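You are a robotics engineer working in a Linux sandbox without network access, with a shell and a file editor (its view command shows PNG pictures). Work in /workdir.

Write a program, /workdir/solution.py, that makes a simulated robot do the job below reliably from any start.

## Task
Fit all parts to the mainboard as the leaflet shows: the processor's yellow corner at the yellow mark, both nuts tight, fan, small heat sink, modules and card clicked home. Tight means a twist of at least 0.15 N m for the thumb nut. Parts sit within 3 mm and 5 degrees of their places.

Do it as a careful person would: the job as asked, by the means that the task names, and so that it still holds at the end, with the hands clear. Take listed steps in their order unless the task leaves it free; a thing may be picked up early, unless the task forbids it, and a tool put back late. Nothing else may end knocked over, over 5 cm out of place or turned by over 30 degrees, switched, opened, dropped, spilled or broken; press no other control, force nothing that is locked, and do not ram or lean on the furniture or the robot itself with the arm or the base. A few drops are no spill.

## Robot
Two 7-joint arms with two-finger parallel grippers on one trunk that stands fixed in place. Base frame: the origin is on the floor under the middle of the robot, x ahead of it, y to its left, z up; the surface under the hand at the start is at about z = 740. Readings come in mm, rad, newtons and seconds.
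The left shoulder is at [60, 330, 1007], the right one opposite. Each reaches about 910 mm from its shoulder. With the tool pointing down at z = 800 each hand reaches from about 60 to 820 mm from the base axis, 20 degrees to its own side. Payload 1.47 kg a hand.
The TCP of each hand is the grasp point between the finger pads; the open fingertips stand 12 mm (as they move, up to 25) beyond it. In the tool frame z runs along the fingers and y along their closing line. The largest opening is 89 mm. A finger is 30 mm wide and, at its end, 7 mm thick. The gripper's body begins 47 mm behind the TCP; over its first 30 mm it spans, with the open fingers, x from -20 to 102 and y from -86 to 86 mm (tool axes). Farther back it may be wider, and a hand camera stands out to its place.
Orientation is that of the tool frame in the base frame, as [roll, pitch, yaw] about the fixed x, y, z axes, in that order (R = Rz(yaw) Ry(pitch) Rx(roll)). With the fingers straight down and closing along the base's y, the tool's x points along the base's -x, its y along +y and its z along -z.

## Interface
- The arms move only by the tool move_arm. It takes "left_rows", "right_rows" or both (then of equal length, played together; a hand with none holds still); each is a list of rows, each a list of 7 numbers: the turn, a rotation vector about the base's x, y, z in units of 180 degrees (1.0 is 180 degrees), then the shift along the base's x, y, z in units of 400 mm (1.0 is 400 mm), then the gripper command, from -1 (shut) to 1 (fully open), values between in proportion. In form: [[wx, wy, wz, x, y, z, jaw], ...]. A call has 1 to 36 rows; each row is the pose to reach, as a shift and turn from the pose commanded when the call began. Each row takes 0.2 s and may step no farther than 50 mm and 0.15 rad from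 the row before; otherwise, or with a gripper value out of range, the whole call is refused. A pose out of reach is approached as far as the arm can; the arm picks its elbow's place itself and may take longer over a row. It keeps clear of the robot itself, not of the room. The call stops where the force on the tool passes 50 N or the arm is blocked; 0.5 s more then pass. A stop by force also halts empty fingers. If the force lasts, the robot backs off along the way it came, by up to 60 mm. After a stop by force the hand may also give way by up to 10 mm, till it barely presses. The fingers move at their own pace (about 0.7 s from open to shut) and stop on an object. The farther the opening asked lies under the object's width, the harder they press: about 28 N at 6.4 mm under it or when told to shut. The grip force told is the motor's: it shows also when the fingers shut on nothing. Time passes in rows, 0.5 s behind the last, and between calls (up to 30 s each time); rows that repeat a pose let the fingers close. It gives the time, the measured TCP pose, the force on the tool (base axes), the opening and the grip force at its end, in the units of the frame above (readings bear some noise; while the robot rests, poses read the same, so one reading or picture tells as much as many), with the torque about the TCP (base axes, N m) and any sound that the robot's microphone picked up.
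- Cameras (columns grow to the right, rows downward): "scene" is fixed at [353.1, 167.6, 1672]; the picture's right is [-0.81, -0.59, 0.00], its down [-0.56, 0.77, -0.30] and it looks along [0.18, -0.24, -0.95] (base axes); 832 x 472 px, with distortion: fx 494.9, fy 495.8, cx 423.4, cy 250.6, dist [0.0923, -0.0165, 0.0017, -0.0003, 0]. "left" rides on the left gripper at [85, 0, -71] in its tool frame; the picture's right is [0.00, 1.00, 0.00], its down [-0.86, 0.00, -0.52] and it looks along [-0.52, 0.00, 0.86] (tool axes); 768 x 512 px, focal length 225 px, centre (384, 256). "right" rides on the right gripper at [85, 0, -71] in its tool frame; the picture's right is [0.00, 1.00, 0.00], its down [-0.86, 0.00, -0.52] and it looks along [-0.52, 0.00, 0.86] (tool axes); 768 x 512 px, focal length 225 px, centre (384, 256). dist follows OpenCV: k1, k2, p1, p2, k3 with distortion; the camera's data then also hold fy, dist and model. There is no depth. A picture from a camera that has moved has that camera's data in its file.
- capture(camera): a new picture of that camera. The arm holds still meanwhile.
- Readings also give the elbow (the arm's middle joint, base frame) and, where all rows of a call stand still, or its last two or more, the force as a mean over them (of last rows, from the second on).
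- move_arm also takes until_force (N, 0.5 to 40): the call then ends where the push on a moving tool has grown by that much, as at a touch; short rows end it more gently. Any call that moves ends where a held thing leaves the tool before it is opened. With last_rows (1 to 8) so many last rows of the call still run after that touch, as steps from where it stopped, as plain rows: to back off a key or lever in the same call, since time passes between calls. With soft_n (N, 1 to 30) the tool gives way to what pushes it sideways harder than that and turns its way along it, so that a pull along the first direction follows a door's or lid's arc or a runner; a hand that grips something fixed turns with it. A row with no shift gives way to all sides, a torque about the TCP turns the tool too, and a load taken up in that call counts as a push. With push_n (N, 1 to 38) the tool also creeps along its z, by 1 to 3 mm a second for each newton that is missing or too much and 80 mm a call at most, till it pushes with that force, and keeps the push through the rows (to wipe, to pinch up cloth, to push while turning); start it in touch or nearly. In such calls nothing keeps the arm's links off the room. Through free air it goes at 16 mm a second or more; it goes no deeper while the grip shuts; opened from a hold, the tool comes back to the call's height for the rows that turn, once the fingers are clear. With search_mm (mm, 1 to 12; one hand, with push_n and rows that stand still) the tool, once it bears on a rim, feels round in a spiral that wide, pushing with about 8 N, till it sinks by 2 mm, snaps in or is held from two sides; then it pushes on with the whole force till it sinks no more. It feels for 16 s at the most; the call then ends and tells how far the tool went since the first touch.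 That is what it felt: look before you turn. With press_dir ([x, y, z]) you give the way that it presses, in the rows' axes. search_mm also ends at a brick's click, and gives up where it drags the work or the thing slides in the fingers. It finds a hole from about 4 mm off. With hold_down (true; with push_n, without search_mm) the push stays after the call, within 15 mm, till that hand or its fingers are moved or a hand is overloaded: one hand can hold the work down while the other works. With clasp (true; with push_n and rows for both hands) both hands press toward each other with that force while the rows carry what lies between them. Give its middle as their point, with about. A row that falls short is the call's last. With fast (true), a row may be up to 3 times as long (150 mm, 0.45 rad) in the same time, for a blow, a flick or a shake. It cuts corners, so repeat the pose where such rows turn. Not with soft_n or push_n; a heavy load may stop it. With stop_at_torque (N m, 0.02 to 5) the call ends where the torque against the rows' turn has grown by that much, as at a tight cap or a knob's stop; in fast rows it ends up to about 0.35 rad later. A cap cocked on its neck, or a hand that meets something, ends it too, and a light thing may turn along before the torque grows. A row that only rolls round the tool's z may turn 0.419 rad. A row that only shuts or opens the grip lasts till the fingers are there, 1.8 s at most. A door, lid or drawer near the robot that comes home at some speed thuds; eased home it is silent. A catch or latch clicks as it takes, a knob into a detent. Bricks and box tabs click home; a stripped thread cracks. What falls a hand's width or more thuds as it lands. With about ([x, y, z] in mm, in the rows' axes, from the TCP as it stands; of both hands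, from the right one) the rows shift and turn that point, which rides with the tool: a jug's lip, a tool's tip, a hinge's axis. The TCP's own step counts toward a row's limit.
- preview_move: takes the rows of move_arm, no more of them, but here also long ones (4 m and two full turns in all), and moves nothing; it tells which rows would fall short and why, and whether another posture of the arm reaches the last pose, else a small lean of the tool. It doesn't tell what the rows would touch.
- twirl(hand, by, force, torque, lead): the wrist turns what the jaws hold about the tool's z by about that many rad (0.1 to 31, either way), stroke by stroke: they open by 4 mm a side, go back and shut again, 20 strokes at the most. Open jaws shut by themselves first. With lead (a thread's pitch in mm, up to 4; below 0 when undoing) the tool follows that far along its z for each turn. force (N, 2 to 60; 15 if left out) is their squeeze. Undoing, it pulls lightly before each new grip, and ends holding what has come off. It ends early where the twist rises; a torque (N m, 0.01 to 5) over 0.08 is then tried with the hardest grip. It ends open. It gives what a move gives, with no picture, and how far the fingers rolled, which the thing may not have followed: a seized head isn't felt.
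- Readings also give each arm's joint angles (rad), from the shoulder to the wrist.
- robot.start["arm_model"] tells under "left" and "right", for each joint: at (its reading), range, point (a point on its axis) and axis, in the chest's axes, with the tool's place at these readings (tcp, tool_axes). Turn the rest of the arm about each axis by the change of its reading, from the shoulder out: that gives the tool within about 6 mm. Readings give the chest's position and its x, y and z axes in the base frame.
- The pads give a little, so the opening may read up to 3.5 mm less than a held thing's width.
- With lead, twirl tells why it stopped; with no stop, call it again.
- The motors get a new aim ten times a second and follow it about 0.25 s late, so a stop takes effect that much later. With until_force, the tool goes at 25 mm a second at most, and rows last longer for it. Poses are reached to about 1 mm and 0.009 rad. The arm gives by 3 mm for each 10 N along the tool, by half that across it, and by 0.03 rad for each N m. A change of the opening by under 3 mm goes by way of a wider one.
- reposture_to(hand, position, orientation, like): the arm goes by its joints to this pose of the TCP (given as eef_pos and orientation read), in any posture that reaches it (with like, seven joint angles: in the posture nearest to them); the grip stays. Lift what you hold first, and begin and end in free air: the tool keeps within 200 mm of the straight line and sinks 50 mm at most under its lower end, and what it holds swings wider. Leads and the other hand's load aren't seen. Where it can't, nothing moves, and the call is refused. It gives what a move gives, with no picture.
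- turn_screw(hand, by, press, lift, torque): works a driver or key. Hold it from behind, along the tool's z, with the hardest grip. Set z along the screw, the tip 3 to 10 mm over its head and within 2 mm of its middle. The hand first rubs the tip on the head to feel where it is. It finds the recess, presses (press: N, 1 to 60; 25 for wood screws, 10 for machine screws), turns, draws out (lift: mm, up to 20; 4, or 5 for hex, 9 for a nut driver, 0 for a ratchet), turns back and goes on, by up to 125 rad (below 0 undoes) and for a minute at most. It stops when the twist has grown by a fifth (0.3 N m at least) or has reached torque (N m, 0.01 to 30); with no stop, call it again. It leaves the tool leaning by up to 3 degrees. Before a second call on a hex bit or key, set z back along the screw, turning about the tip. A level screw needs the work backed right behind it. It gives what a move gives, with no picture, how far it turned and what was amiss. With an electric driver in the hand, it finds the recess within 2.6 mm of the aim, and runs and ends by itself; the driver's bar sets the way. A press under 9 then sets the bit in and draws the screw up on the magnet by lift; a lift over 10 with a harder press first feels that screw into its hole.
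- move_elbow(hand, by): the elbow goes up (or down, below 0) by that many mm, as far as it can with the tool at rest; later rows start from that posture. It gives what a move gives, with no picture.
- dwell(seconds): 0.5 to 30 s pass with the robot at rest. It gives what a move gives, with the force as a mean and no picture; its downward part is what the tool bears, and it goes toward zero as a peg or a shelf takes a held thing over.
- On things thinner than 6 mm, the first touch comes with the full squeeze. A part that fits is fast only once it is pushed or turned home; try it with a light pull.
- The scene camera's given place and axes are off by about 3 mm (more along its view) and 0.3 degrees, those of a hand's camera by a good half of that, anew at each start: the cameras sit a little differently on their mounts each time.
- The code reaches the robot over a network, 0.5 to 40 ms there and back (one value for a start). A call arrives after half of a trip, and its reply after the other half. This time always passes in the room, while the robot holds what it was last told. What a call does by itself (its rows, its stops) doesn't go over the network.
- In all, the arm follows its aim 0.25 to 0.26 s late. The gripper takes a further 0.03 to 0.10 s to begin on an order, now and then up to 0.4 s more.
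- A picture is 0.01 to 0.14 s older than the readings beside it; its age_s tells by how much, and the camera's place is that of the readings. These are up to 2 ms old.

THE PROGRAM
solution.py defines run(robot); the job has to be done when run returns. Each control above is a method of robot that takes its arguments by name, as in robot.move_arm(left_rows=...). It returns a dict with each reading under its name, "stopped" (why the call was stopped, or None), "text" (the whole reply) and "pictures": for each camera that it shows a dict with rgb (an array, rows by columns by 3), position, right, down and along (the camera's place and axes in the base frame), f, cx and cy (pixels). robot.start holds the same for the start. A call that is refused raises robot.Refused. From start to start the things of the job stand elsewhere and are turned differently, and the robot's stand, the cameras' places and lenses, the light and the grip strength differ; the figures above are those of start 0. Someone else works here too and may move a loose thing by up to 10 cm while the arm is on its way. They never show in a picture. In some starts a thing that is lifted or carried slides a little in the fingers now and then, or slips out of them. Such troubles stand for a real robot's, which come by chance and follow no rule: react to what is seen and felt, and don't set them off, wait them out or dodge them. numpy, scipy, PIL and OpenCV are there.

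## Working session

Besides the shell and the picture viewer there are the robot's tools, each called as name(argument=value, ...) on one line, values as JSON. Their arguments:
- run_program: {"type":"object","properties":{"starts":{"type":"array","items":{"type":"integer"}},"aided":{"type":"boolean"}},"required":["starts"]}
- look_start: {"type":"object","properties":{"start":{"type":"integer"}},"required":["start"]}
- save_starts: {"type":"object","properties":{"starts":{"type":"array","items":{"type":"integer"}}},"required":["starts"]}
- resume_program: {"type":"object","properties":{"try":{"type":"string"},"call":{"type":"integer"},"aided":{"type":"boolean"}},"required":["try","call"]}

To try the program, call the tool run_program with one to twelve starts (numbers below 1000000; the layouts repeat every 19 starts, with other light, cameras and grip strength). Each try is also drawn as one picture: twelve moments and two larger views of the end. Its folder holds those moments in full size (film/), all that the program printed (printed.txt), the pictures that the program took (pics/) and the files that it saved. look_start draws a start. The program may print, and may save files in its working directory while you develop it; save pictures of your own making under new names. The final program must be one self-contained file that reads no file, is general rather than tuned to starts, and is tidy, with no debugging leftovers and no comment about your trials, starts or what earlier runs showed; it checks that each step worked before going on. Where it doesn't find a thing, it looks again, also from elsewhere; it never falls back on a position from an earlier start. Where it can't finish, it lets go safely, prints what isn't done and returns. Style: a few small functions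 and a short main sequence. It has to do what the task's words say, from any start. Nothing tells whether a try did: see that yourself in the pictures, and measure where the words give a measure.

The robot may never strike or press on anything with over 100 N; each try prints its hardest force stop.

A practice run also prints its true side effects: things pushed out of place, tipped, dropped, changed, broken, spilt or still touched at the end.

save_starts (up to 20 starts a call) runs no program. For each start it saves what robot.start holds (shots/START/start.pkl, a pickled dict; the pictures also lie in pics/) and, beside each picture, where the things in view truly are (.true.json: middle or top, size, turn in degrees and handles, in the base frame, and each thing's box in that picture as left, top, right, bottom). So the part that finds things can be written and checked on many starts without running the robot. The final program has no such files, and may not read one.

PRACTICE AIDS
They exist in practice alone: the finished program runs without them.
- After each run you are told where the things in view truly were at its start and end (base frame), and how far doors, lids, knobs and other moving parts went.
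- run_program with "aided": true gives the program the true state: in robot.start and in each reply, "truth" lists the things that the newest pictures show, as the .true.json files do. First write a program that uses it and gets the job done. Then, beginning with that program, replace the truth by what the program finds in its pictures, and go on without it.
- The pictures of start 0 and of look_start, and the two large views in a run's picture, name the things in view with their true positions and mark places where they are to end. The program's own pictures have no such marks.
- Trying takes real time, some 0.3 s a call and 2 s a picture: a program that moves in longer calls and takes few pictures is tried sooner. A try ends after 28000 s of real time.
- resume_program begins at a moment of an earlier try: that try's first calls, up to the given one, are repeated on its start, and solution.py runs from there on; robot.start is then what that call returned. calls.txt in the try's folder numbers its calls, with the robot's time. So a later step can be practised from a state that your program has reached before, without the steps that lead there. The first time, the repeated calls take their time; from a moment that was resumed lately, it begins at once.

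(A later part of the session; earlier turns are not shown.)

```bash
cd /workdir; cat src/a_head.py src/c_kit.py src/f_arm.py
```

```text
"""Assembles the mainboard kit in the order of its leaflet.

Every thing is described by a few convex solids.  The hand cameras find a thing
by matching its top view, then by fitting its edges.  Each part is picked up,
measured in the fingers, pressed home by force and checked before the next.
Lengths are in mm, angles in degrees unless said otherwise.
"""
import collections
import contextlib
import dataclasses
import functools
import itertools
import math

import cv2
import numpy as np
from scipy.ndimage import gaussian_filter
from scipy.spatial import ConvexHull
from scipy.spatial.transform import Rotation

TABLE_Z = 740.0


class Trouble(Exception):
    """A step did not work."""


class Lost(Trouble):
    """A part is not where it was thought to be."""


# ---------------------------------------------------------------- poses

def pose(x=0.0, y=0.0, z=0.0, yaw=0.0, pitch=0.0, roll=0.0):
    frame = np.eye(4)
    frame[:3, :3] = Rotation.from_euler("xyz", [roll, pitch, yaw], degrees=True).as_matrix()
    frame[:3, 3] = x, y, z
    return frame


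def nudge(step):
    """The pose of a small shift (3 values) and rotation vector (3 values)."""
    frame = np.eye(4)
    frame[:3, :3] = cv2.Rodrigues(np.radians(step[3:6]))[0]
    frame[:3, 3] = step[:3]
    return frame


def gap(a, b):
    """Shift and rotation vector from pose a to pose b, in a's axes."""
    between = inv(a) @ b
    return np.r_[between[:3, 3], Rotation.from_matrix(between[:3, :3]).as_rotvec(degrees=True)]


def moved(frame, points):
    return np.asarray(points, float) @ frame[:3, :3].T + frame[:3, 3]


def raised(frame, height):
    return pose(z=height) @ frame


def yaw_of(frame):
    return math.degrees(math.atan2(-frame[0, 1], frame[1, 1]))


def unit(vectors):
    return vectors / np.maximum(np.linalg.norm(vectors, axis=-1, keepdims=True), 1e-9)


inv, norm = np.linalg.inv, np.linalg.norm


# ---------------------------------------------------------------- the kit

def triangle(x, y, leg, height):
    return prism([(x, y), (x + leg, y), (x, y + leg)], height - 0.5, height, YELLOW)


def both(values=(1,)):
    return [sign * value for value in values for sign in (-1, 1)]


def guides(x, y, half, leg, wall, high, colour):
    """Four angled guides at the corners of a square on the board."""
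    return [box(x + a * (half - along / 2), y + b * (half - across / 2), along / 2, across / 2, 15.5, high, colour)
            for a in both() for b in both() for along, across in ((leg, wall), (wall, leg))]


BOARD = Shape(
    [box(0, 0, 89.4, 89.4, 0, 7.6, STEEL, 2), box(0, 0, 85, 85, 9.1, 15.5, GREEN, 1),
     box(0, 18, 26, 26, 15.5, 20, WHITE), triangle(-37.1, -19.1, 14.3, 15.7),
     box(-66, -15, 11, 11, 15.5, 17, DARK), box(62, -20, 9, 6.2, 15.5, 17, DARK),
     box(0, 72, 36.1, 4.25, 15.5, 26, BROWN), box(-68, 58, 12.8, 4.4, 15.5, 27, PITCH),
     box(68, 58, 15, 6.5, 15.5, 26, WHITE)]
    + [box(0, y, 70, 3.9, 15.5, 23.6, PITCH) for y in (-43, -67)]
    + [box(x, y, 1.5, 3.9, 23.6, 32, PITCH) for x in both([68.5]) for y in (-43, -67)]
    + [box(x, y, 1.8, 2.2, 15.5, 36, WHITE) for x in both([72]) for y in (-43, -67)]
    + guides(0, 18, 23.5, 13, 2.8, 27.2, WHITE) + guides(-66, -15, 15.5, 7.6, 2, 21.8, PITCH)
    + [disc(x, y, 3.1, 15.5, 26.5, PITCH, 6, STEEL)
       for x, y in [(x, 53) for x in range(-30, 31, 10)] + [(-75.5, 26), (-75.5, 36), (76, 6), (76, 16), (76, 26)]]
    + [disc(x, y, 2.8, 15.5, 16.5, STEEL, 8) for x in both([79]) for y in both([79])]
    + [disc(x, 18, 4, 15.5, 28.5, BRASS, 6) for x in both([50])]
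    + [disc(x, 18, 2.5, 28.5, 45, STEEL, 6) for x in both([50])])
PARTS_HOLDER = Shape(
    [box(0, 0, 50, 78, 0, 8, BLACK, 3), box(-24, -44, 13, 13, 8, 18, BLACK),
     box(-26, 8, 13.5, 4.9, 8, 17, BLACK), box(0, 54, 15.5, 6.5, 8, 17, BLACK)]
    + [disc(30, y, 1.9, 8, 18, BLACK, 4) for y in (-6, -52)])
CARD_HOLDER = Shape(
    [box(0, 0, 50, 78, 0, 8, BLACK, 3), box(35, 0, 4, 36, 8, 17, BLACK)]
    + [box(x, 0, 3.9, 70, 8, 15, BLACK) for x in (-35, 0)])
PROCESSOR = Shape(
    [box(0, 0, 20, 20, 2, 4, MOSS), box(0, 0, 18, 18, 0, 2, GOLD), triangle(-19.6, -19.6, 13.2, 4.2),
     prism([(15.8, -15.8), (15.8, 15.8), (-15.8, 15.8), (-15.8, -7.9), (-7.9, -15.8)], 4, 6.85, STEEL)])
SINK_FOOT = [box(0, 0, 26, 26, 0, 7, ALLOY), box(0, 0, 25, 25.8, 7, 7.1, DARK),
             box(0, 0, 58.2, 7.2, 4.6, 5.9, BLACK, 1)]
LARGE_SINK = Shape(
    SINK_FOOT + [box(x, 0, 0.5, 26, 7, 25.6, FINS) for x in np.linspace(-25.5, 25.5, 13)],
    rough=SINK_FOOT + [box(0, 0, 25, 26, 7, 25.6, FINS)] + [box(x, 0, 0.5, 26, 7, 25.6, ALLOY) for x in both([25.5])])
NUT = Shape([disc(0, 0, 10.8, 22.7, 32.5, DARK), disc(0, 0, 4.6, 3, 22.7, GOLD, 8), disc(0, 0, 6.2, 0, 3, GOLD, 8)])
FAN = Shape([box(0, 0, 25, 25, 0, 15, BLACK, 2), disc(0, 0, 10.9, 14, 15.1, YELLOW)])
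SMALL_SINK = Shape([box(0, 0, 13, 13, 0, 3, SKY), box(0, 0, 13, 13, 3, 18, BLUE)])
FLASH = Shape([box(0, 0, 13.6, 3.5, 12, 38, ORANGE), box(0, 0, 12, 3, 0, 12, BLACK),
               box(0, 0, 11.4, 3.6, 18, 32, WHITE)])
CELL = Shape([disc(0, 0, 10, -1.5, 1.5, STEEL, 16)], shiny=True)
CARD = Shape([box(0, 0, 45.8, 0.8, 12.5, 58.5, NAVY), box(0, 0, 33, 0.8, 0, 12.5, GOLD),
              box(0, -3.1, 13, 2.3, 21, 44.3, BRASS)])
MEMORY = Shape([box(0, 0, 61.6, 3, 9.7, 32.2, RED), box(0, 0, 66.5, 0.8, 6, 30.5, GREEN),
                box(0, 0, 66.5, 0.8, 0, 6, GOLD), box(-31, -2.8, 24, 0.3, 13, 30, WHITE)])


@dataclasses.dataclass(eq=False)
class Thing:
    """Something of the job.  Its place is kept relative to its base: a holder, a hand or the board."""
    name: str
    shape: Shape
    base: object = None
    place: np.ndarray = None
    period: int = 360       # it looks and fits the same after this turn
    ribs: float = 0         # pitch of a pattern along x that can mislead a fit

    @property
    def frame(self):
        return self.place if self.base is None else self.base.frame @ self.place

    @property
    def known(self):
        return self.place is not None and getattr(self.base, "known", True)

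    def alike(self, frame):
        """The poses that cannot be told from this one."""
        return [frame @ pose(yaw=turn) for turn in range(0, 360, self.period)]

    def put(self, frame, base=None):
        self.base, self.place = base, frame if base is None else inv(base.frame) @ frame


@dataclasses.dataclass(eq=False)
class Part(Thing):
    seat: np.ndarray = None   # its pose on the board
    pinches: tuple = ()       # closing axes, middle and half sizes of the blocks that the fingers can grip
    fastening: str = "click"
    push: float = 4           # the force that brings it home, N
    entry: float = 12         # height over the seat where it may first touch the board
    release: float = 0        # height over the seat where the hand has to let go of it
    slotted: bool = False     # whether it stands in a long slot
    turns: tuple = (0,)       # the turns that look alike from below, though they do not fit alike
    fallen: bool = False      # whether it may lie any way up
    home: tuple = None

    def __post_init__(self):
        self.home = self.base, self.place


def kit():
    """The board, the holders, and the parts in the order of the leaflet."""
    board = Thing("mainboard", BOARD)
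    rack, stand = Thing("parts holder", PARTS_HOLDER), Thing("card holder", CARD_HOLDER)
    parts = [
        Part("processor", PROCESSOR, rack, pose(-24, -44, 18),
             seat=pose(0, 18, 20), fastening="press", push=10, release=8.4, turns=(0, 90, 180, 270),
             pinches=(("xy", (0, 0, 3), (20, 20, 1)), ("z", (0, 0, 3.4), (14, 14, 3.4)))),
        Part("large heat sink", LARGE_SINK, period=180, ribs=4.25,
             seat=pose(0, 18, 26.8), fastening="rest", entry=16,
             pinches=(("y", (0, 0, 13), (26, 26, 12.6)), ("x", (0, 0, 16.6), (26, 26, 9)))),
        *(Part(f"{which} thumb nut", NUT, rack, pose(30, y, 8), period=30,
               seat=pose(x, 18, 32.7), fastening="screw", entry=14, release=4.9,
               pinches=(("y", (0, 0, 27.6), (1, 10.8, 4.9)), ("y", (0, 0, 13), (1, 4.6, 9)),
                        ("y", (0, 0, 1.5), (1, 6.2, 1.5)), ("z", (0, 0, 16.25), (4, 4, 16.25))))
          for which, y, x in (("first", -6, 50), ("second", -52, -50))),
        Part("fan", FAN, period=90,
             seat=pose(0, 18, 51.5), push=10, entry=8,
             pinches=(("y", (0, 0, 7.5), (23, 25, 7.5)), ("z", (0, 0, 7.5), (24, 24, 7.5)))),
        Part("small heat sink", SMALL_SINK, period=90,
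             seat=pose(-66, -15, 16.8), push=10, entry=6,
             pinches=(("y", (0, 0, 9), (13, 13, 9)), ("z", (0, 0, 9), (13, 13, 9)))),
        Part("flash module", FLASH, rack, pose(0, 54, 8), period=180,
             seat=pose(68, 58, 17), push=15,
             pinches=(("y", (0, 0, 25), (13.6, 3.5, 13)), ("x", (0, 0, 25), (13.6, 3.5, 13)),
                      ("z", (0, 0, 19), (12, 3, 19)))),
        Part("clock cell", CELL, rack, pose(-26, 8, 18, roll=90), period=45,
             seat=pose(-68, 58, 26.6, roll=90), fastening="rest", release=0.6,
             pinches=(("z", (0, 0, 0), (7, 7, 1.5)), ("y", (0, 0, 0), (1, 10, 1.5)))),
        Part("video card", CARD, stand, pose(35, 0, 8, 90, 0, 2),
             seat=pose(0, 72, 16.8), push=21, slotted=True,
             pinches=(("y", (0, -2.3, 32.6), (13, 3.1, 11.6)), ("y", (0, 0, 35.5), (45, 0.8, 23)),
                      ("xz", (0, -3.1, 32.65), (13, 2.3, 11.65)), ("z", (0, 0, 29.25), (33, 0.8, 29.25)))),
        *(Part(f"{which} memory module", MEMORY, stand, pose(x, 0, 8, 90, 0, 2),
               seat=pose(0, y, 17), push=21, entry=16, slotted=True,
               pinches=(("y", (0, 0, 21), (61, 3.2, 11.2)), ("z", (0, 0, 16.1), (61, 0.8, 16.1))))
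          for which, x, y in (("first", 0, -43), ("second", -35, -67)))]
    return board, [rack, stand], parts


# ---------------------------------------------------------------- arms

DOWN = pose(yaw=180, roll=180)
LENS = pose(85, 0, -71) @ pose(pitch=-31.15) @ pose(yaw=90)
WRIST_LENGTH, WRIST_OFFSET, FULL_STRETCH = 247.0, 76.0, 644.0
TWIST_RANGE = (-140, 160)
TRAVEL_Z = TABLE_Z + 95
RESTING_JOINTS = [0, -0.45, 0, 2.45, 0, 1.1, 0]


def in_axes(frames, vectors):
    """The x, y and z parts of vectors in the axes of frames."""
    return np.einsum("...ji,...j->i...", frames[..., :3, :3], vectors)


def tilt_of(hands):
    return np.degrees(np.arccos(np.clip(-hands[..., 2, 2], -1, 1)))


class Arm:
    """One arm: its readings, its moves and its camera."""

    def __init__(self, robot, name):
        self.robot, self.name, self.side = robot, name, 1 if name == "left" else -1
        self.shoulder = np.add(robot.start["chest position"], robot.start["arm_model"][name]["point"][0])
        self.mount, self.gain = LENS, np.ones(3)
        self.held, self.span, self.clicked = None, 0.0, False
        self.read(robot.start)
        self.aim, self.opening = self.frame, min(self.width, 89.0)

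    def read(self, reply):
        self.frame = pose(*reply[self.name + "_eef_pos"], *np.degrees(reply[self.name + "_orientation"])[::-1])
        self.force = np.array(reply.get(self.name + "_mean force", reply[self.name + "_ft_force"]))
        self.torque = np.array(reply[self.name + "_torque"])
        self.width = reply[self.name + "_gripper_width"]
        self.joints = reply[self.name + "_joint angles"]
        self.stopped = reply["stopped"] or ""
        self.clicked |= "snap" in str(reply.get("heard"))

    def bearing(self, frame):
        x, y = frame[:2, 3] - self.shoulder[:2]
        return math.degrees(math.atan2(y, x))

    def twist(self, hands):
        """How far the wrist is turned from its middle, where the camera is on the far side."""
        forearm = unit((hands[..., :3, 3] - self.shoulder) * (1, 1, 0)) - (0, 0, 0.6)
        x, y, _ = in_axes(hands, forearm)
        return self.side * np.degrees(np.arctan2(y, x))

    def stretch(self, hands):
        """The distance from shoulder to wrist that a pose needs."""
        x, y, z = in_axes(hands, self.shoulder - hands[..., :3, 3])
        return np.hypot(np.hypot(x, y) - WRIST_OFFSET, z + WRIST_LENGTH)

    def strain(self, hands):
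        """How awkward poses are for the arm; infinite where it cannot take them."""
        stretch, twist = self.stretch(hands), self.twist(hands)
        possible = (stretch < FULL_STRETCH + 8) & (TWIST_RANGE[0] < twist) & (twist < TWIST_RANGE[1])
        strain = np.maximum(stretch - FULL_STRETCH + 12, 0) / 2 + stretch / 200 + (twist / 130) ** 2
        return np.where(possible, strain, np.inf)

    def upright(self, x, y, z, twist):
        """A pose with the fingers straight down."""
        return pose(x, y, z, self.bearing(pose(x, y)) + self.side * twist - 180) @ DOWN

    def within_reach(self, frame, limit=FULL_STRETCH):
        """The pose, leaned toward the shoulder about its lowest point if it is too far away."""
        tip = self.held.place if self.held else pose(z=20)
        pivot = pose(*(frame @ tip)[:3, 3], self.bearing(frame))
        for lean in np.arange(0, 45, 0.25):
            leaned = pivot @ pose(pitch=-lean) @ inv(pivot) @ frame
            if self.stretch(leaned) <= limit:
                break
        return leaned

    def route(self, start, goal, step):
        """Poses on the line between two poses, with the wrist turning the way that it can."""
        roll = self.side * (self.twist(start) - self.twist(goal))
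        rest = gap(start, goal @ pose(yaw=-roll))[3:]
        shift = goal[:3, 3] - start[:3, 3]
        count = max(1, math.ceil(max(norm(shift) / step, (norm(rest[:2]) + abs(rest[2] + roll)) / 7)))
        frames = []
        for share in np.arange(1, count + 1) / count:
            frame = start @ nudge(np.r_[0, 0, 0, share * rest]) @ pose(yaw=share * roll)
            frame[:3, 3] = start[:3, 3] + share * shift
            frames.append(frame)
        return frames

    def follow(self, frames, **options):
        """Runs through the poses as far as the arm can take them; returns whether nothing stopped it."""
        rows = []
        for frame in frames[:36]:
            turn = Rotation.from_matrix(frame[:3, :3] @ self.aim[:3, :3].T).as_rotvec() / np.pi
            rows.append([*turn.tolist(), *((frame - self.aim)[:3, 3] / 400).tolist(), self.opening / 44.5 - 1])
        self.read(self.robot.move_arm(**{self.name + "_rows": rows}, **options))
        stopped, self.aim = self.stopped, frames[len(rows) - 1]
        if not stopped and norm((self.aim - self.frame)[:3, 3]) > 2 and norm(self.force) < 3:
            self.read(self.robot.dwell(seconds=0.5))
        error = gap(self.aim, self.frame)
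        self.aim = self.frame if stopped or norm(error[:3]) > 3 else self.aim @ nudge(0.4 * error)
        trace(self, frames, options)
        self.check_hold(stopped)
        if stopped or len(frames) <= 36 or norm(error) > 30:
            return not stopped
        return self.follow(self.route(self.aim, frames[36], 40) + frames[37:], **options)

    def check_hold(self, stopped=""):
        if self.held and (self.width < self.span / 2 or "left the tool" in stopped):
            part = self.release()
            self.jaws(self.span + 10)
            raise Lost(f"the {part.name} slipped out of the fingers")

    def release(self, base=None):
        part, self.held = self.held, None
        part.put(part.frame, base)
        return part

    def shift(self, x, y, z, **options):
        return self.follow([pose(x, y, z) @ self.aim], **options)

    def go(self, *goals, step=40, **options):
        """Moves in straight lines through the poses and comes to rest at the last."""
        frames = [self.aim]
        for goal in goals:
            frames += self.route(frames[-1], self.within_reach(goal), step)
        arrived = self.follow(frames[1:] + frames[-1:], **options)
        if not arrived and not options:
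            raise Trouble(f"the {self.name} arm was stopped on its way")
        return arrived

    def cross(self, goal):
        """Goes up until the hand and what it holds pass over everything, across, and down to a pose."""
        corners = hand_shape(0).corners
        if self.held:
            corners = np.vstack([corners, moved(self.held.place, self.held.shape.corners)])
        safe = TRAVEL_Z - min((corners @ frame[2, :3]).min() for frame in self.route(self.aim, goal, 40) + [self.aim])
        over = [raised(frame, max(0, safe - frame[2, 3])) for frame in (self.aim, goal)]
        self.go(*(self.within_reach(frame, FULL_STRETCH - 15) for frame in over), goal)

    def untangle(self):
        """Brings the arm back to its plain posture, in free air beside the work."""
        angles = Rotation.from_matrix(self.resting()[:3, :3]).as_euler("xyz").tolist()
        for rest in (raised(self.resting(), height) for height in (0, 80, 160)):
            note('RESULT untangle', np.array(self.joints))
            self.cross(rest)
            with contextlib.suppress(self.robot.Refused):
                return self.read(self.robot.reposture_to(
                    hand=self.name, position=rest[:3, 3].tolist(), orientation=angles, like=RESTING_JOINTS))

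    def travel(self, goal):
        """Goes to a pose, keeping the elbow on top so that the joints stay clear of their stops."""
        if norm((goal - self.aim)[:2, 3]) < 15 and norm(gap(self.aim, goal)[3:]) < 10:
            return self.go(goal)
        if abs(self.joints[2]) > 0.6:
            self.read(self.robot.move_elbow(hand=self.name, by=150))
            note('elbow', np.array(self.joints), _T['t'], gap(self.aim, self.frame))
        if abs(self.joints[4]) > 2.4 and not self.held:
            self.untangle()
        self.cross(goal)
        if abs(self.joints[0]) > 2.6 or norm(gap(self.within_reach(goal), self.frame)) > 12:
            self.untangle()
            self.cross(goal)

    def roll(self, angle, **options):
        """Turns the hand about its fingers, clockwise from behind."""
        shares = np.linspace(0, 1, int(abs(angle) / 23.2) + 2)[1:]
        return self.follow([self.aim @ pose(yaw=share * angle) for share in shares], **options)

    def unload(self, force=0.0):
        """Backs off until the hand presses down with no more than about this force."""
        for _ in range(5):
            excess = self.force - (0, 0, min(force, self.force[2]))
            if norm(excess) > 2.5:
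                self.shift(*(excess * (0.08, 0.08, 0.3)))

    def jaws(self, opening):
        self.opening = min(opening, 89.0)
        self.follow([self.aim])

    def resting(self):
        return self.upright(400, 320 * self.side, TABLE_Z + 220, 0)

    def park(self):
        if norm((self.resting() - self.aim)[:3, 3]) > 10:
            self.travel(self.resting())

    def look(self):
        self.read(self.robot.dwell(seconds=0.5))
        self.check_hold()
        picture = self.robot.capture(camera=self.name)["pictures"][self.name]
        return View(picture, self)

    def look_at(self, x, y, height, twist):
        self.travel(self.within_reach(self.upright(x, y, TABLE_Z + height, twist), FULL_STRETCH - 25))
        return self.look()
```

```bash
cd /workdir; cat src/i_job.py
```

```text
# ---------------------------------------------------------------- carrying

HOVER = 45
MEETING = (490, 0)


def behind(hand, distance):
    return hand @ pose(z=-distance)


def take(arm, part, grip):
    """Shuts the fingers on the part, a little deeper if they slide off; returns whether they have it."""
    arm.go(behind(part.frame @ grip.hand, 25))
    for hand in (behind(part.frame @ grip.hand, -deeper) for deeper in (0, 1.3)):
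        arm.go(hand, step=4, until_force=5)
        if norm(gap(arm.frame, hand)) > 4.5:
            break
        if norm((hand - arm.frame)[:3, 3]) > 1:
            arm.shift(*(hand - arm.frame)[:3, 3])
        error = gap(arm.frame, hand)
        arm.jaws(0)
        if -3.5 < arm.width - grip.width < 2.5 and arm.width > grip.width / 2:
            part.put(arm.frame @ nudge(error * (1, 0, 1, 0, 1, 0)) @ inv(grip.hand), arm)
            arm.held, arm.span = part, grip.width
            return True
        if arm.width < grip.width / 2:
            arm.go(behind(arm.aim, 6))
        arm.jaws(grip.width + PLAY)
    let_go(arm, grip.width + PLAY)
    return False


def let_go(arm, opening, distance=HOVER):
    arm.unload()
    arm.jaws(opening)
    arm.go(behind(arm.aim, min(distance, 30)), step=10)
    arm.go(behind(arm.aim, max(0, distance - 30)))


def shove(bench, part):
    """Sweeps a part that lies where the fingers cannot grip it toward open ground."""
    arm, middle = bench.nearest_arm(part.frame), moved(part.frame, part.shape.middle)
    corners, covered, sweeps = moved(part.frame, part.shape.dots), depth_gauge(bench.scene(part)), []
    for angle, turn, aside, depth in itertools.product(range(0, 360, 15), range(0, 360, 90), (-7, 0, 7), (2, 5, 9)):
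        way, height = pose(yaw=angle)[:3, 0], corners[:, 2].max() - depth
        hand = pose(*middle[:2], height + fingertip(0), angle) @ pose(y=aside, yaw=turn) @ DOWN
        back = ((middle - corners[corners[:, 2] > height - 1]) @ way).max() + (18.5 if turn % 180 == 0 else 11)
        path = [pose(*way * along) @ hand for along in np.linspace(-back, 30 - back, 4)]
        cost = sum(crowding(bench, frame, 0, 0, part) for frame in path) + arm.strain(hand) + 10 / depth + back / 5
        ground = covered(corners + way * np.reshape((10, 20, 35), (3, 1, 1)))
        sweeps.append((cost + abs(aside) / 3 + np.interp(ground, (-15, 0, 6), (-30, 0, 54)).mean(), path[0], path[-1]))
    cost, start, end = cheapest(*sweeps)
    if cost > LIMIT:
        raise Trouble(f"the {part.name} lies out of the fingers' reach")
    note('RESULT shove', part.name, round(cost, 1), desc(start), desc(end))
    bench.misses.append(start)
    arm.opening = 0
    arm.travel(raised(start, HOVER))
    arm.go(start, end, step=3, until_force=5)
    arm.unload()
    arm.go(raised(arm.aim, HOVER), step=10)


def pick(bench, part):
    """Finds the part, grips it and draws it straight up; returns the Hold that it is to be fitted with."""
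    for attempt in range(5):
        first, last = plan(bench, part)
        if first is None:
            shove(bench, part)
            raise Lost(f"the {part.name} had to be pushed free")
        arm = first.arm
        part.put(first.frame, part.base)
        bench.use(arm)
        arm.opening = first.grip.width + PLAY
        arm.travel(behind(part.frame @ first.grip.hand, HOVER))
        found_often = part.fallen and attempt > 1
        if (found_often or bench.see(part, arm, [arm.look()])) and norm(gap(first.frame, part.frame)) < 8:
            if not take(arm, part, first.grip):
                bench.misses.append(part.frame @ first.grip.hand)
                raise Lost(f"the fingers missed the {part.name}")
            arm.go(raised(arm.aim, 20), step=5)
            return last
    raise Trouble(f"the {part.name} cannot be made out")


def meeting_pose(hands):
    """A pose of the part above the table that suits both arms, given each arm's hand in the part's frame."""
    (right, first), (left, second) = sorted(hands, key=lambda pair: pair[0].side)
    turn = Rotation.align_vectors([[0, 1, 0]], [first[:3, 2] - second[:3, 2]])[0]
    level = nudge(np.r_[0, 0, 0, turn.as_rotvec(degrees=True)])
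    corners = np.vstack([moved(hand, hand_shape(20).corners) for hand in (first, second)])
    choices = []
    for pitch, roll, yaw in itertools.product(range(0, 360, 15), (-20, 0, 20), (-30, 0, 30)):
        frame = pose(*MEETING, 0, yaw, 0, roll) @ pose(pitch=pitch) @ level
        frame = raised(frame, TRAVEL_Z - moved(frame, corners)[:, 2].min())
        cost = sum(arm.strain(frame @ hand) + (tilt_of(frame @ hand) / 45) ** 2 for arm, hand in hands)
        choices.append((cost, frame))
    return cheapest(*choices)[1]


def hand_over(bench, giver, hold):
    """Passes the held part to the other hand; returns the Hold that it is to be fitted with, or None."""
    part, taker = giver.held, hold.arm
    for _ in range(3):
        giver.travel(meeting_pose([(giver, inv(part.place)), (taker, hold.grip.hand)]) @ inv(part.place))
        taker.opening, expected = hold.grip.width + PLAY, part.frame
        taker.travel(behind(expected @ hold.grip.hand, 130))
        taker.go(behind(expected @ hold.grip.hand, 35))
        bench.see_held(giver, [giver.look(), taker.look()], LOOSE_IN_HAND, part.turns)
        if norm(gap(expected, part.frame)) < 15 and take(taker, part, hold.grip):
            giver.held = None
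            let_go(giver, giver.span + 6, 130)
            giver.park()
            return hold
        taker.go(behind(taker.aim, 90))
        hold = plan_taking(bench, giver)
        if hold is None:
            break
    taker.park()


def set_down(bench, arm):
    """Lays what the arm holds on the freest bit of the table."""
    part, spots = arm.held, grid_over(bench.area + [[10, 0], [-35, 0]], 10).reshape(-1, 2)
    dots = np.vstack([moved(frame, shape.dots[::3])[:, :2] for shape, frame in bench.scene(part)])
    hands = [arm.upright(*spot, TABLE_Z + 40, 0) for spot in spots]
    hand = cheapest(*((arm.strain(hand) - norm(dots - hand[:2, 3], axis=1).min(), hand) for hand in hands))[1]
    corners = np.vstack([hand_shape(round(arm.width)).corners, moved(part.place, part.shape.corners)])
    hand = raised(hand, TABLE_Z - moved(hand, corners)[:, 2].min())
    arm.travel(raised(hand, 25))
    arm.go(raised(hand, -5), step=3, until_force=3)
    arm.release().fallen = True
    let_go(arm, arm.span + PLAY)


# ---------------------------------------------------------------- fitting

def line_up(bench, arm, goal, height, slack):
    """Holds the part over its goal on the board, and measures board and part afresh."""
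    def hand():
        return bench.board.frame @ goal @ inv(arm.held.place)

    for _ in range(4):
        expected = hand()
        arm.travel(raised(expected, height))
        view = arm.look()
        bench.see_held(arm, [view], slack)
        if bench.see(bench.board, arm, [view]) and norm(gap(expected, hand())) < 8:
            return
    raise Trouble("the mainboard cannot be made out")


def press(arm, goal, limit):
    """Pushes the held part down in line with its goal, until it clicks, resists or strays."""
    for _ in range(25):
        error = (goal - arm.held.frame)[:3, 3]
        note('      rel', (-error).round(1))
        if arm.clicked or arm.force[2] > limit or norm(error[:2]) > 2.5 or error[2] > 9:
            return
        arm.shift(*(0.5 * error[:2] + 0.06 * arm.force[:2]), -1.2)


def coax(arm, goal):
    """Helps a part that bears on a rim into its opening: along a slot, or else round in a spiral."""
    arm.unload(5)
    if arm.held.slotted:
        arm.follow([pose(*goal[:3, 0] * along) @ arm.aim for along in (1.2, 2.4, 0, -1.2, -2.4, 0)])
    else:
        arm.follow([arm.aim] * 2, push_n=max(arm.held.push, 8), search_mm=4, press_dir=[0, 0, -1])
        arm.aim = arm.frame


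def insert(arm, goal):
    """Lowers the held part to its goal; returns whether it is in its opening."""
    part, arm.clicked = arm.held, False
    arm.go(raised(goal, part.entry + 2 - part.release) @ inv(part.place), step=5, until_force=4)
    arm.go(raised(goal, -1) @ inv(part.place), step=1.5, until_force=3)
    for attempt in range(3):
        if part.fastening != "press":
            press(arm, goal, part.push)
        error = (part.frame - goal)[:3, 3]
        note('RESULT insert', part.name, error.round(1), arm.clicked)
        if arm.clicked or part.fastening != "click" and error[2] < 1.5 or norm(error[:2]) > 4 or attempt == 2:
            break
        coax(arm, goal)
    return arm.clicked or error[2] < 1.5 and norm(error[:2]) < 2.5


def place(bench, arm, goal, slack):
    """Sets the held part into its place on the board and lets go of it; returns whether it clicked."""
    part = arm.held
    line_up(bench, arm, goal, 75, slack)
    for _ in range(4):
        line_up(bench, arm, goal, part.entry + 10, slack)
        if insert(arm, bench.board.frame @ goal):
            arm.release().put(bench.board.frame @ raised(goal, -part.release - 0.5), bench.board)
            part.fallen = False
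            let_go(arm, arm.span + PLAY - 4)
            if part.fastening == "rest":
                bench.see(part, arm, [arm.look()])
            return arm.clicked
        arm.unload()
        arm.go(raised(arm.aim, 25), step=5)
        slack = LOOSE_IN_HAND
    set_down(bench, arm)
    raise Lost(f"the {part.name} did not go in")


def carry(bench, part):
    """Takes a part from where it is to its place; returns whether it clicked home."""
    hold, picker = pick(bench, part), part.base
    if hold and hold.arm is not picker:
        hold = hand_over(bench, picker, hold)
    if hold is None:
        set_down(bench, picker)
        raise Lost(f"the {part.name} had to be laid down")
    slack = LOOSE_IN_HAND if part.fallen or hold.arm is not picker else IN_HAND
    return place(bench, hold.arm, inv(bench.board.frame) @ hold.frame, slack)


def press_down(bench, part):
    """Draws a part over its seat with the shut fingers and presses on it; returns whether it is home."""
    arm = bench.nearest_arm(part.frame)
    seat = cheapest(*((norm(gap(seat, part.frame)), seat) for seat in part.alike(bench.board.frame @ part.seat)))[1]
    top = seat @ pose(0, 3.5 * part.slotted, part.shape.high[2])
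    hand = cheapest(*((arm.strain(hand), hand) for hand in (top @ pose(yaw=turn) @ DOWN for turn in (0, 180))))[1]
    hand = arm.within_reach(behind(hand, fingertip(0)))
    x, y, _, _, _, yaw = gap(seat, part.frame)
    touch = seat @ pose(x, y, 0, yaw) @ inv(seat) @ hand
    arm.opening, arm.clicked = 0, False
    arm.travel(raised(touch, 20))
    arm.go(raised(touch, -2), step=1.5, until_force=3)
    if norm((x, y, yaw)) > 1.5:
        arm.follow(arm.route(arm.aim, raised(hand, (arm.aim - hand)[2, 3] - 1), 1))
    for _ in range(20):
        if arm.force[2] < part.push and not arm.clicked and (arm.frame - hand)[2, 3] > -4:
            arm.shift(0, 0, -1.2)
    error = (arm.frame - hand)[:3, 3]
    home = arm.clicked or abs(error[2]) < 1.5 and norm(error) < 5
    note('RESULT press_down', part.name, arm.clicked, error.round(1))
    arm.unload()
    arm.go(raised(hand, HOVER), step=10)
    if home:
        part.put(seat, bench.board)
    return home


def install(bench, part):
    """Brings a part home, again and again if need be."""
    for _ in range(12):
        note('=====', part.name)
        try:
            if not bench.in_seat(part):
                if carry(bench, part):
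                    return
            elif part.fastening in ("rest", "screw") or press_down(bench, part):
                return
            else:
                raise Lost(f"the {part.name} is not home")
        except Lost as lost:
            note('RESULT lost', lost)
            print(f"Looking again, because {lost}.")
            bench.find_fallen(part)
    raise Trouble(f"the {part.name} keeps getting lost")


# ---------------------------------------------------------------- nuts

KNOB = 21.6


def twist_tight(arm):
    """Twists on in short steps; returns whether the nut resists with more than the twist asked for."""
    twists = [0, 0]
    for _ in range(16):
        twists = sorted(twists + [arm.torque[2] if arm.roll(9, stop_at_torque=0.3) else 0.3])
        if twists[-3] > 0.19:
            break
    note('      torques', np.array(twists[2:]))
    return twists[-2] > 0.16


def screw(bench, nut, strokes):
    """Turns a nut down by so many strokes at most; returns whether it is tight."""
    note('=====', 'screw', nut.name)
    arm = bench.nearest_arm(nut.frame)
    first, last = TWIST_RANGE[::-arm.side]

    def around_nut():
        return arm.upright(*moved(bench.board.frame @ nut.seat, (0, 0, 23.8 + fingertip(KNOB))), first)

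    arm.opening = KNOB + PLAY
    arm.travel(raised(around_nut(), HOVER))
    if not bench.see(bench.board, arm, [arm.look()]):
        arm.travel(raised(around_nut(), HOVER))
    resists = tight = False
    for _ in range(strokes):
        if not arm.go(around_nut(), step=4, until_force=6):
            break
        arm.jaws(0)
        if abs(arm.width - KNOB) > 2.5:
            break
        tight = resists and twist_tight(arm)
        resists = not (resists or arm.roll(abs(last - first), stop_at_torque=0.15))
        arm.jaws(KNOB + PLAY)
        if tight:
            break
        arm.roll(arm.side * (arm.twist(arm.aim) - first))
    let_go(arm, KNOB + PLAY)
    note('RESULT screw', nut.name, tight)
    return tight


def tighten(bench, nuts):
    """Runs the first nut down, then tightens both in turn.  A nut that has come off is put on again."""
    screw(bench, nuts[0], 6)
    for nut in nuts[::-1] + nuts[1:]:
        for _ in range(4):
            if screw(bench, nut, 14):
                break
            bench.find_fallen(nut)
            install(bench, nut)
        else:
            raise Trouble(f"the {nut.name} does not come tight")


# ---------------------------------------------------------------- the job

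def clear_away(bench, arm):
    """Frees a hand of what it still holds, and takes it away from the work."""
    try:
        if arm.held:
            arm.unload()
            set_down(bench, arm)
        arm.park()
    except (Trouble, arm.robot.Refused) as trouble:
        print(f"While clearing away, {trouble}.")


def run(robot):
    bench = Bench(robot)
    _T['bench'] = bench
    nuts = [part for part in bench.parts if part.fastening == "screw"]
    to_do = list(bench.parts)
    try:
        bench.get_bearings()
        for part in bench.parts:
            install(bench, part)
            if part is nuts[-1]:
                tighten(bench, nuts)
            to_do.remove(part)
    except (Trouble, robot.Refused) as trouble:
        print(f"Stopped, because {trouble}. Not done:", ", ".join(part.name for part in to_do))
        note('RESULT stopped', trouble)
    finally:
        for arm in bench.arms:
            clear_away(bench, arm)
```

```bash
cd /workdir; cat src/g_bench.py src/h_plan.py
```

```text
# ---------------------------------------------------------------- what is where

SURVEYS = [((600, 85, -70), (600, 145, 105)), ((480, 230, 0), (700, 160, 60)), ((450, 60, -110), (680, 60, 120))]
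IN_SLOT, IN_HAND, LOOSE_IN_HAND = (1, 1, 0.5, 1, 1, 1), (0.05, 0.05, 5, 0.05, 0.05, 0.05), (2, 2, 3, 2, 2, 2)
FLAT, TILTED = (5, 5, 0.5, 0.1, 0.1, 8), (5, 5, 5, 8, 8, 8)
MARGIN = np.array([[-40, -70], [15, 70]])
NEAR_SEAT = {"click": (2.5, 2.5, 8, 6, 6, 6), "press": (7, 7, 9, 15, 15, 20),
             "rest": (2.5, 2.5, 2.5, 5, 5, 30), "screw": (2, 2, 8, 6, 6, 30)}
SURE = 0.45


class Bench:
    """The two arms, and what is known about the things of the job."""

    def __init__(self, robot):
        self.arms = [Arm(robot, "right"), Arm(robot, "left")]
        self.board, holders, self.parts = kit()
        self.bases = [self.board, *holders]
        self.things = self.bases + self.parts
        self.area = None    # the corners of the part of the table that the work takes up
        self.misses = []    # poses of a hand in which it failed to grip

    def scene(self, *without):
        return [(t.shape, t.frame) for t in self.things if t.known and t not in without]

    def use(self, arm):
        for other in self.arms:
            if other is not arm:
                other.park()

    def nearest_arm(self, frame):
        """Makes way for the arm that reaches a pose more easily, and returns it."""
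        arm = min(self.arms, key=lambda arm: arm.stretch(arm.upright(*frame[:3, 3], 0)))
        self.use(arm)
        return arm

    def in_seat(self, part):
        """Whether a part is so near its seat that no more than a push is needed."""
        errors = abs(np.array([gap(seat, part.frame) for seat in part.alike(self.board.frame @ part.seat)]))
        return (errors < NEAR_SEAT[part.fastening]).all(1).any()

    def judge(self, thing, frame, views, slack=ON_TABLE, reaches=(14, 10, 2.5)):
        """The thing's pose refined from a guess, and how sure the views make it."""
        slack = np.sqrt(np.kron(np.eye(2), np.square(frame[:3, :3].T)) @ np.square(slack))
        carried = [t for t in self.things if t.base is thing]
        others = self.scene(thing, *carried) + [(t.shape, frame @ t.place) for t in carried]
        best = fit(thing.shape, frame, views, others, slack, reaches)
        while thing.ribs and slack[0] > thing.ribs:
            beside = [fit(thing.shape, best[0] @ pose(x), views, others, slack, (2.5,)) for x in both([thing.ribs])]
            if max(score for _, score in beside) < best[1] + 0.02:
                break
            best = max(beside, key=lambda found: found[1])
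        like = 1 if thing.shape.shiny else likeness(thing.shape, best[0], views, others)
        note('judge', thing.name, desc(best[0]), 'moved', gap(frame, best[0]).round(1), f'edges {best[1]:.2f} like {like:.2f}')
        return best[0], best[1] * min(1, like / 0.4)

    def confirm(self, thing, views, slack=ON_TABLE, reaches=(14, 10, 2.5)):
        """Whether the views show the thing about where it was; if so its pose is corrected."""
        frame, sure = self.judge(thing, thing.frame, views, slack, reaches)
        if sure > SURE:
            thing.put(frame, thing.base)
        note('   ', truth_of(thing))
        return sure > SURE

    def see(self, thing, arm, views):
        """Whether the views show a thing about where it was.  If not, it is looked for until it is found."""
        if not isinstance(thing, Part):
            return self.confirm(thing, views) or self.find_moved(thing, arm)
        if thing.base is not None and not self.see(thing.base, arm, views):
            return False
        slack = (IN_SLOT, (4, 2.5)) if thing.base or thing.fallen else ()
        on_its_pin = thing.fastening == "screw" and not thing.fallen
        return self.confirm(thing, views, *slack) or on_its_pin or self.find_fallen(thing)

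    def see_held(self, arm, views, slack, turns=(0,)):
        """Measures how far the held part has slid in the fingers, and which of these turns it has."""
        part = arm.held
        found = [self.judge(part, raised(part.frame @ pose(yaw=turn), -slide), views, slack, (6, 2.5)) + (slide,)
                 for turn in turns for slide in (0, 4)]
        frame, sure, _ = max(found, key=lambda f: f[1] - f[2] / 80)
        if sure > SURE:
            part.put(frame, arm)
        note('   held', truth_of(part))

    def search(self, thing, views, area):
        """Looks for a thing that stands on the table somewhere in an area."""
        group = [(thing.shape, np.eye(4))] + [(t.shape, t.place) for t in self.things if t.base is thing]
        found = [(*self.judge(thing, guess, views), merit)
                 for guess, merit in candidates(group, views, area, thing.period, 3)]
        frame, sure, _ = max(found, key=lambda f: f[1] * f[2])
        if sure > SURE - 0.05:
            thing.put(frame)
        return sure > SURE - 0.05

    def surveys(self):
        """Looks over the whole table from more and more places; yields all its views so far."""
        views = []
        for stations in SURVEYS:
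            for arm in self.arms:
                self.use(arm)
                new = [arm.look_at(x, y * arm.side, 230, twist) for x, y, twist in stations]
                gain = np.mean([table_gain(view) for view in new], 0).astype(np.float32)
                arm.gain = arm.gain * gain
                for view in new:
                    view.image *= gain
                views += new
            yield views

    def survey(self, wanted):
        for views in self.surveys():
            wanted = [thing for thing in wanted if not self.search(thing, views, TABLE_AREA)]
            if not wanted:
                return
        raise Trouble("not found: " + ", ".join(thing.name for thing in wanted))

    def calibrate(self, arm):
        """Corrects the camera's place on the hand, from the board seen with the hand turned three ways."""
        self.use(arm)
        views = [arm.look_at(*self.board.frame[:2, 3], 130, twist) for twist in (90, 0, -90)]
        frame, mount, others = self.board.frame, arm.mount, self.scene(self.board)
        for reach in (8, 6, 4, 2.5, 2.5):
            edges = [visible_edges(BOARD, frame, view, others) for view in views]
            step, score = settle(
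                lambda s: [v.project(moved(frame @ pose(s[0], s[1], 0, s[2]), e.points), v.camera @ nudge(s[3:]))
                           for v, e in zip(views, edges)], edges, views, (3, 3, 1, 2, 2, 2, 0.2, 0.2, 0.2), reach)
            frame, mount = frame @ pose(step[0], step[1], 0, step[2]), mount @ nudge(step[3:])
            for view in views:
                view.camera = view.hand @ mount
        note('calibrate', arm.name, gap(LENS, mount), f'{score:.2f}', desc(frame))
        if score > 0.55:
            arm.mount = mount
            self.board.put(frame)
        return score > 0.55

    def get_bearings(self):
        for arm in self.arms:
            arm.roll(arm.side * math.degrees(arm.joints[6]))
        self.survey([thing for thing in self.things if thing.base is None])
        corners = np.vstack([moved(frame, shape.corners) for shape, frame in self.scene()])
        self.area = np.array([corners.min(0), corners.max(0)])[:, :2]
        for arm in self.arms[::-1]:
            if not self.calibrate(arm):
                self.find_moved(self.board, arm)
                self.calibrate(arm)

    def find_moved(self, thing, arm):
        """Finds a thing that has been pushed over the table, first near where it was."""
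        note('RESULT find_moved', thing.name)
        spot = thing.frame[:2, 3]
        views = [arm.look_at(*spot, 190, twist) for twist in (-80, 80)]
        if not self.search(thing, views, spot + [[-160], [160]]):
            self.survey([thing])

    def around(self, spot, distance):
        """The corners of the part of the work area that is near a spot."""
        return np.clip(spot[:2] + [[-distance], [distance]], *self.area + MARGIN)

    def look_round(self, frame, height):
        """Three views of a place, from a hand that keeps off what stands behind the work."""
        arm, (x, y) = self.nearest_arm(frame), np.clip(frame[:2, 3], self.area[0], self.area[1] - (50, 0))
        twists = (100, 0, -100) if arm.twist(arm.aim) > 0 else (-100, 0, 100)
        return [arm.look_at(x, y, height, twist) for twist in twists]

    def usual_places(self, part, views):
        """How sure the views make it that a part is in its holder or its seat; with its pose and its base."""
        return [(*self.judge(part, base.frame @ place, views, IN_SLOT, (6, 2.5))[::-1], base)
                for base, place in (part.home, (self.board, part.seat)) if base is not None]

    def suspects(self, part, views, area):
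        """Yields the poses in an area at which the views suggest a part, the likeliest first."""
        for sure, frame, _ in self.usual_places(part, views):
            if sure > 0.3:
                yield frame
        scene = self.scene(part)
        witnesses, depth = [Witness(view, scene, part.shape.rough) for view in views], depth_gauge(scene)
        for _ in range(3):
            frame = tumbled(part.shape.rough, witnesses, depth, area)[0]
            yield frame
            for witness in witnesses:
                witness.dismiss(moved(frame, part.shape.middle))

    def examine(self, part, guess, views):
        """Whether close views show a part near a guess, lying any way up; if so its pose is corrected."""
        scene, spot = self.scene(part), moved(guess, part.shape.middle)
        witnesses, depth = [Witness(view, scene, part.shape.rough) for view in views], depth_gauge(scene)
        found = [(sure + 0.15 + merit_of(frame, witnesses), frame, base)
                 for sure, frame, base in self.usual_places(part, views)
                 if sure > SURE and norm(moved(frame, part.shape.middle) - spot) < 30]
        for wobble, slack in enumerate((FLAT, TILTED)):
            frames = tumbled(part.shape.rough, witnesses, depth, self.around(spot, 35), wobble)
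            for frame in [*frames] + [guess] * wobble:
                frame, sure = self.judge(part, frame, views, slack, (6, 4, 2.5, 2.5))
                room, merit = clearance(part.shape, frame, scene), merit_of(frame, witnesses)
                score = sure + merit + 0.05 * min(0, room + 1) - 0.08 * wobble
                doubt = max(0, 0.2 - 4 * merit) if part.shape.shiny else 0
                if min(sure + merit / 4 - doubt, score) > SURE and room > -4 and merit > 0:
                    found += [(score, frame, None)] if plausible(part.shape, frame, views, scene, depth) else []
        if found:
            score, frame, base = max(found, key=lambda f: f[0])
            part.put(frame, base)
            part.fallen = base is None
            note('RESULT found', part.name, desc(frame), f'{score:.2f}', getattr(base, 'name', ''), truth_of(part))
        return bool(found)

    def find_fallen(self, part):
        """Finds a part that has been dropped or moved, first near where it was, then all over the table."""
        views, spot = self.look_round(part.frame, 190), part.frame[:2, 3]
        for base in self.bases:
            if norm(base.frame[:2, 3] - spot) < 200 and not self.confirm(base, views):
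                self.search(base, views, base.frame[:2, 3] + [[-130], [130]])
        near = self.suspects(part, views, self.around(spot, 190))
        far = (frame for views in self.surveys() for frame in self.suspects(part, views[-4:], self.area + MARGIN))
        for guess in itertools.chain(near, far):
            if self.examine(part, guess, self.look_round(guess @ pose(*part.shape.middle), 110)):
                return
        raise Trouble(f"the {part.name} cannot be found")


# ---------------------------------------------------------------- choosing grips

PLAY = 11            # how much wider than a part the fingers open
HANDOVER_COST, LIMIT = 14, 80
ACROSS = {"x": pose(yaw=90), "y": pose(), "z": pose(roll=90)}

Grip = collections.namedtuple("Grip", "cost hand width")      # the hand's pose in the part's frame
Hold = collections.namedtuple("Hold", "cost arm grip frame")  # an arm with a grip on the part at a pose


def cheapest(*choices):
    return min(choices, key=lambda choice: choice[0])


def pinch_grips(block, half_x, width, half_z):
    """Grips that close along the y axis of a block: from all round, at several places and depths."""
    face = np.insert(grid_over(np.array([[-1, -1], [1.01, 1.01]]), 0.05).reshape(-1, 2) * (half_x, half_z), 1, 0, 1)
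    full = min(1, 15 / max(half_x, half_z)) * min(1, 9 / min(half_x, half_z))
    for angle in range(0, 360, 10):
        x, _, z = (face @ pose(pitch=angle)[:3, :3]).T
        for aside in np.linspace(-1, 1, 9) * (x.max() + 11):
            under = z[abs(x - aside) < 15]
            for depth in (1.5, 2.5, 5, 7.5, 10, 13, 18):
                share = min(1, (under < under.min() + depth).sum() / len(face) / full)
                hand = block @ pose(pitch=angle) @ pose(aside, 0, under.min() + depth - fingertip(width))
                yield Grip(1.5 * (1 - share) + 12 / depth + abs(aside) / 8, hand, width)


@functools.cache
def grips(shape, pinches):
    """All grips in which the fingers touch the part only where they should."""
    found = []
    for rank, (axes, middle, halves) in enumerate(pinches):
        for axis in axes:
            half_x, half_y, half_z = abs(np.array(halves) @ ACROSS[axis][:3, :3])
            found += [Grip(cost + 2.5 * rank, hand @ pose(yaw=flip), width)
                      for cost, hand, width in pinch_grips(pose(*middle) @ ACROSS[axis], half_x, 2 * half_y, half_z)
                      if clearance(hand_shape(round(width + 2)), hand, [(shape, np.eye(4))]) > 0 for flip in (0, 180)]
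    return found


def crowding(bench, hand, width, play, *without):
    """How little room the hand has at a pose, open and shut; infinite if none."""
    wide, shut = hand_shape(round(width + play)), hand_shape(round(width))
    room = moved(hand, shut.corners)[:, 2].min() + 0.5 - TABLE_Z
    for shape in (wide, shut):
        room = min(room, clearance(shape, hand, bench.scene(*without))) if room >= 0 else room
    x, y, height = moved(raised(hand, -TABLE_Z), wide.corners).T
    (_, right), (far, left) = bench.area
    beyond = max(0, *(x - far - 10 - height / 2), *(np.maximum(right - y, y - left)[height < 100] - 25))
    missed = sum(norm(gap(hand, miss)) < 25 for miss in bench.misses)
    return max(0, 2 - room) + beyond / 4 + 10 * missed if room >= 0 else math.inf


def buried(scene, hands, widths):
    """A quick test of many poses of the hand: whether a corner of it is under the table or in something on it."""
    depth, (widths, kinds) = depth_gauge(scene), np.unique(widths, return_inverse=True)
    corners = np.array([hand_shape(round(width)).corners for width in widths]).swapaxes(0, 1)
    placed = ((hands[:, :3, :3] @ corner[kinds, :, None])[..., 0] + hands[:, :3, 3] for corner in corners)
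    return np.any([depth(points) > 0.5 for points in placed], 0)


def holds(bench, part, frame, play):
    """For each arm and grip on the part at a pose: the least it may cost, and a function for the Hold itself."""
    frames, choices = part.alike(frame), grips(part.shape, part.pinches)
    hands = np.array(frames)[:, None] @ np.array([grip.hand for grip in choices])
    tilts = tilt_of(hands)
    usable = tilts < 66
    widths = np.broadcast_to([grip.width + play for grip in choices], usable.shape)
    usable[usable.copy()] = ~buried(bench.scene(part), hands[usable], widths[usable])
    costs = np.where(usable, tilts / 10 + np.maximum(tilts - 55, 0), np.inf) + [grip.cost for grip in choices]
    costs = np.hstack([costs + arm.strain(hands) for arm in bench.arms])

    @functools.cache
    def hold(number):
        arm, grip = bench.arms[number // len(choices)], choices[number % len(choices)]
        best = Hold(math.inf, arm, grip, frame)
        for turn in np.argsort(costs[:, number]):
            if costs[turn, number] < best.cost:
                cost = costs[turn, number] + crowding(bench, frames[turn] @ grip.hand, grip.width, play, part)
                best = cheapest(best, Hold(cost, arm, grip, frames[turn]))
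        return best
    return costs.min(0), hold


def affordable(costs, hold):
    """A spread of the possible Holds, with more of the cheap ones."""
    numbers = np.argsort(costs)[:(costs < LIMIT).sum()]
    ranks = np.unique((np.linspace(0, 1, 1500, endpoint=False) ** 2 * len(numbers)).astype(int))
    numbers = numbers[ranks[:len(numbers)]]
    return sorted((hold(number) for number in numbers if hold(number).cost < LIMIT), key=lambda found: found.cost)


def handover(part, givers, takers, limit):
    """A cheap pair of Holds, one for each arm, that can be on the part together."""
    def best_of(pairs, best):
        for giver, taker in sorted(pairs, key=lambda pair: pair[0].cost + pair[1].cost):
            cost = giver.cost + taker.cost + HANDOVER_COST
            if cost < best[0] and giver.arm is not taker.arm and giver.grip.hand[:3, 2] @ taker.grip.hand[:3, 2] < 0.4:
                scene = [(hand_shape(round(giver.grip.width + 4)), giver.grip.hand)]
                room = clearance(hand_shape(round(taker.grip.width + PLAY - 2)), taker.grip.hand, scene)
                best = cheapest(best, (cost + max(0, 3 - room) if room > 0.5 else math.inf, giver, taker))
        return best

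    takers = [Hold(cost, arm, grip._replace(hand=turn @ grip.hand), frame @ inv(turn))
              for cost, arm, grip, frame in takers for turn in part.alike(np.eye(4))]
    shares = np.random.default_rng(0).random((100000 if givers and takers else 0, 2)) ** 2
    ranks = np.unique((shares * (len(givers), len(takers))).astype(int), axis=0)
    best = best_of([(givers[i], takers[j]) for i, j in ranks], (limit, None, None))
    if best[1] is not None:
        best = best_of([(best[1], taker) for taker in takers], best)
        best = best_of([(giver, best[2]) for giver in givers], best)
    return best


def fitting_holds(bench, part):
    return holds(bench, part, raised(bench.board.frame @ part.seat, part.release + 0.5), PLAY - 4)


def plan(bench, part):
    """The Holds for picking the part up and for fitting it, or None; their arms differ if it has to change hands."""
    (picks, pick_hold), (fits, fit_hold) = holds(bench, part, part.frame, PLAY), fitting_holds(bench, part)
    best = LIMIT, None, None
    for number in np.argsort(picks + fits):
        if picks[number] + fits[number] < best[0] and pick_hold(number).cost + fits[number] < best[0]:
            best = cheapest(best, (pick_hold(number).cost + fit_hold(number).cost, pick_hold(number), fit_hold(number)))
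    if best[0] > picks.min() + fits.min() + HANDOVER_COST:
        best = cheapest(best, handover(part, affordable(picks, pick_hold), affordable(fits, fit_hold), best[0]))
    if best[1] is None:
        best = LIMIT, next(iter(affordable(picks, pick_hold)), None), None
    note('plan', part.name, f'{best[0]:.1f}', *(told(h) for h in best[1:] if h))
    return best[1:]


def plan_taking(bench, giver):
    """The Hold with which the other arm can take over what an arm holds and fit it, or None."""
    part = giver.held
    giving = Hold(0, giver, Grip(0, inv(part.place), giver.span), part.frame)
    return handover(part, [giving], affordable(*fitting_holds(bench, part)), LIMIT)[2]
```

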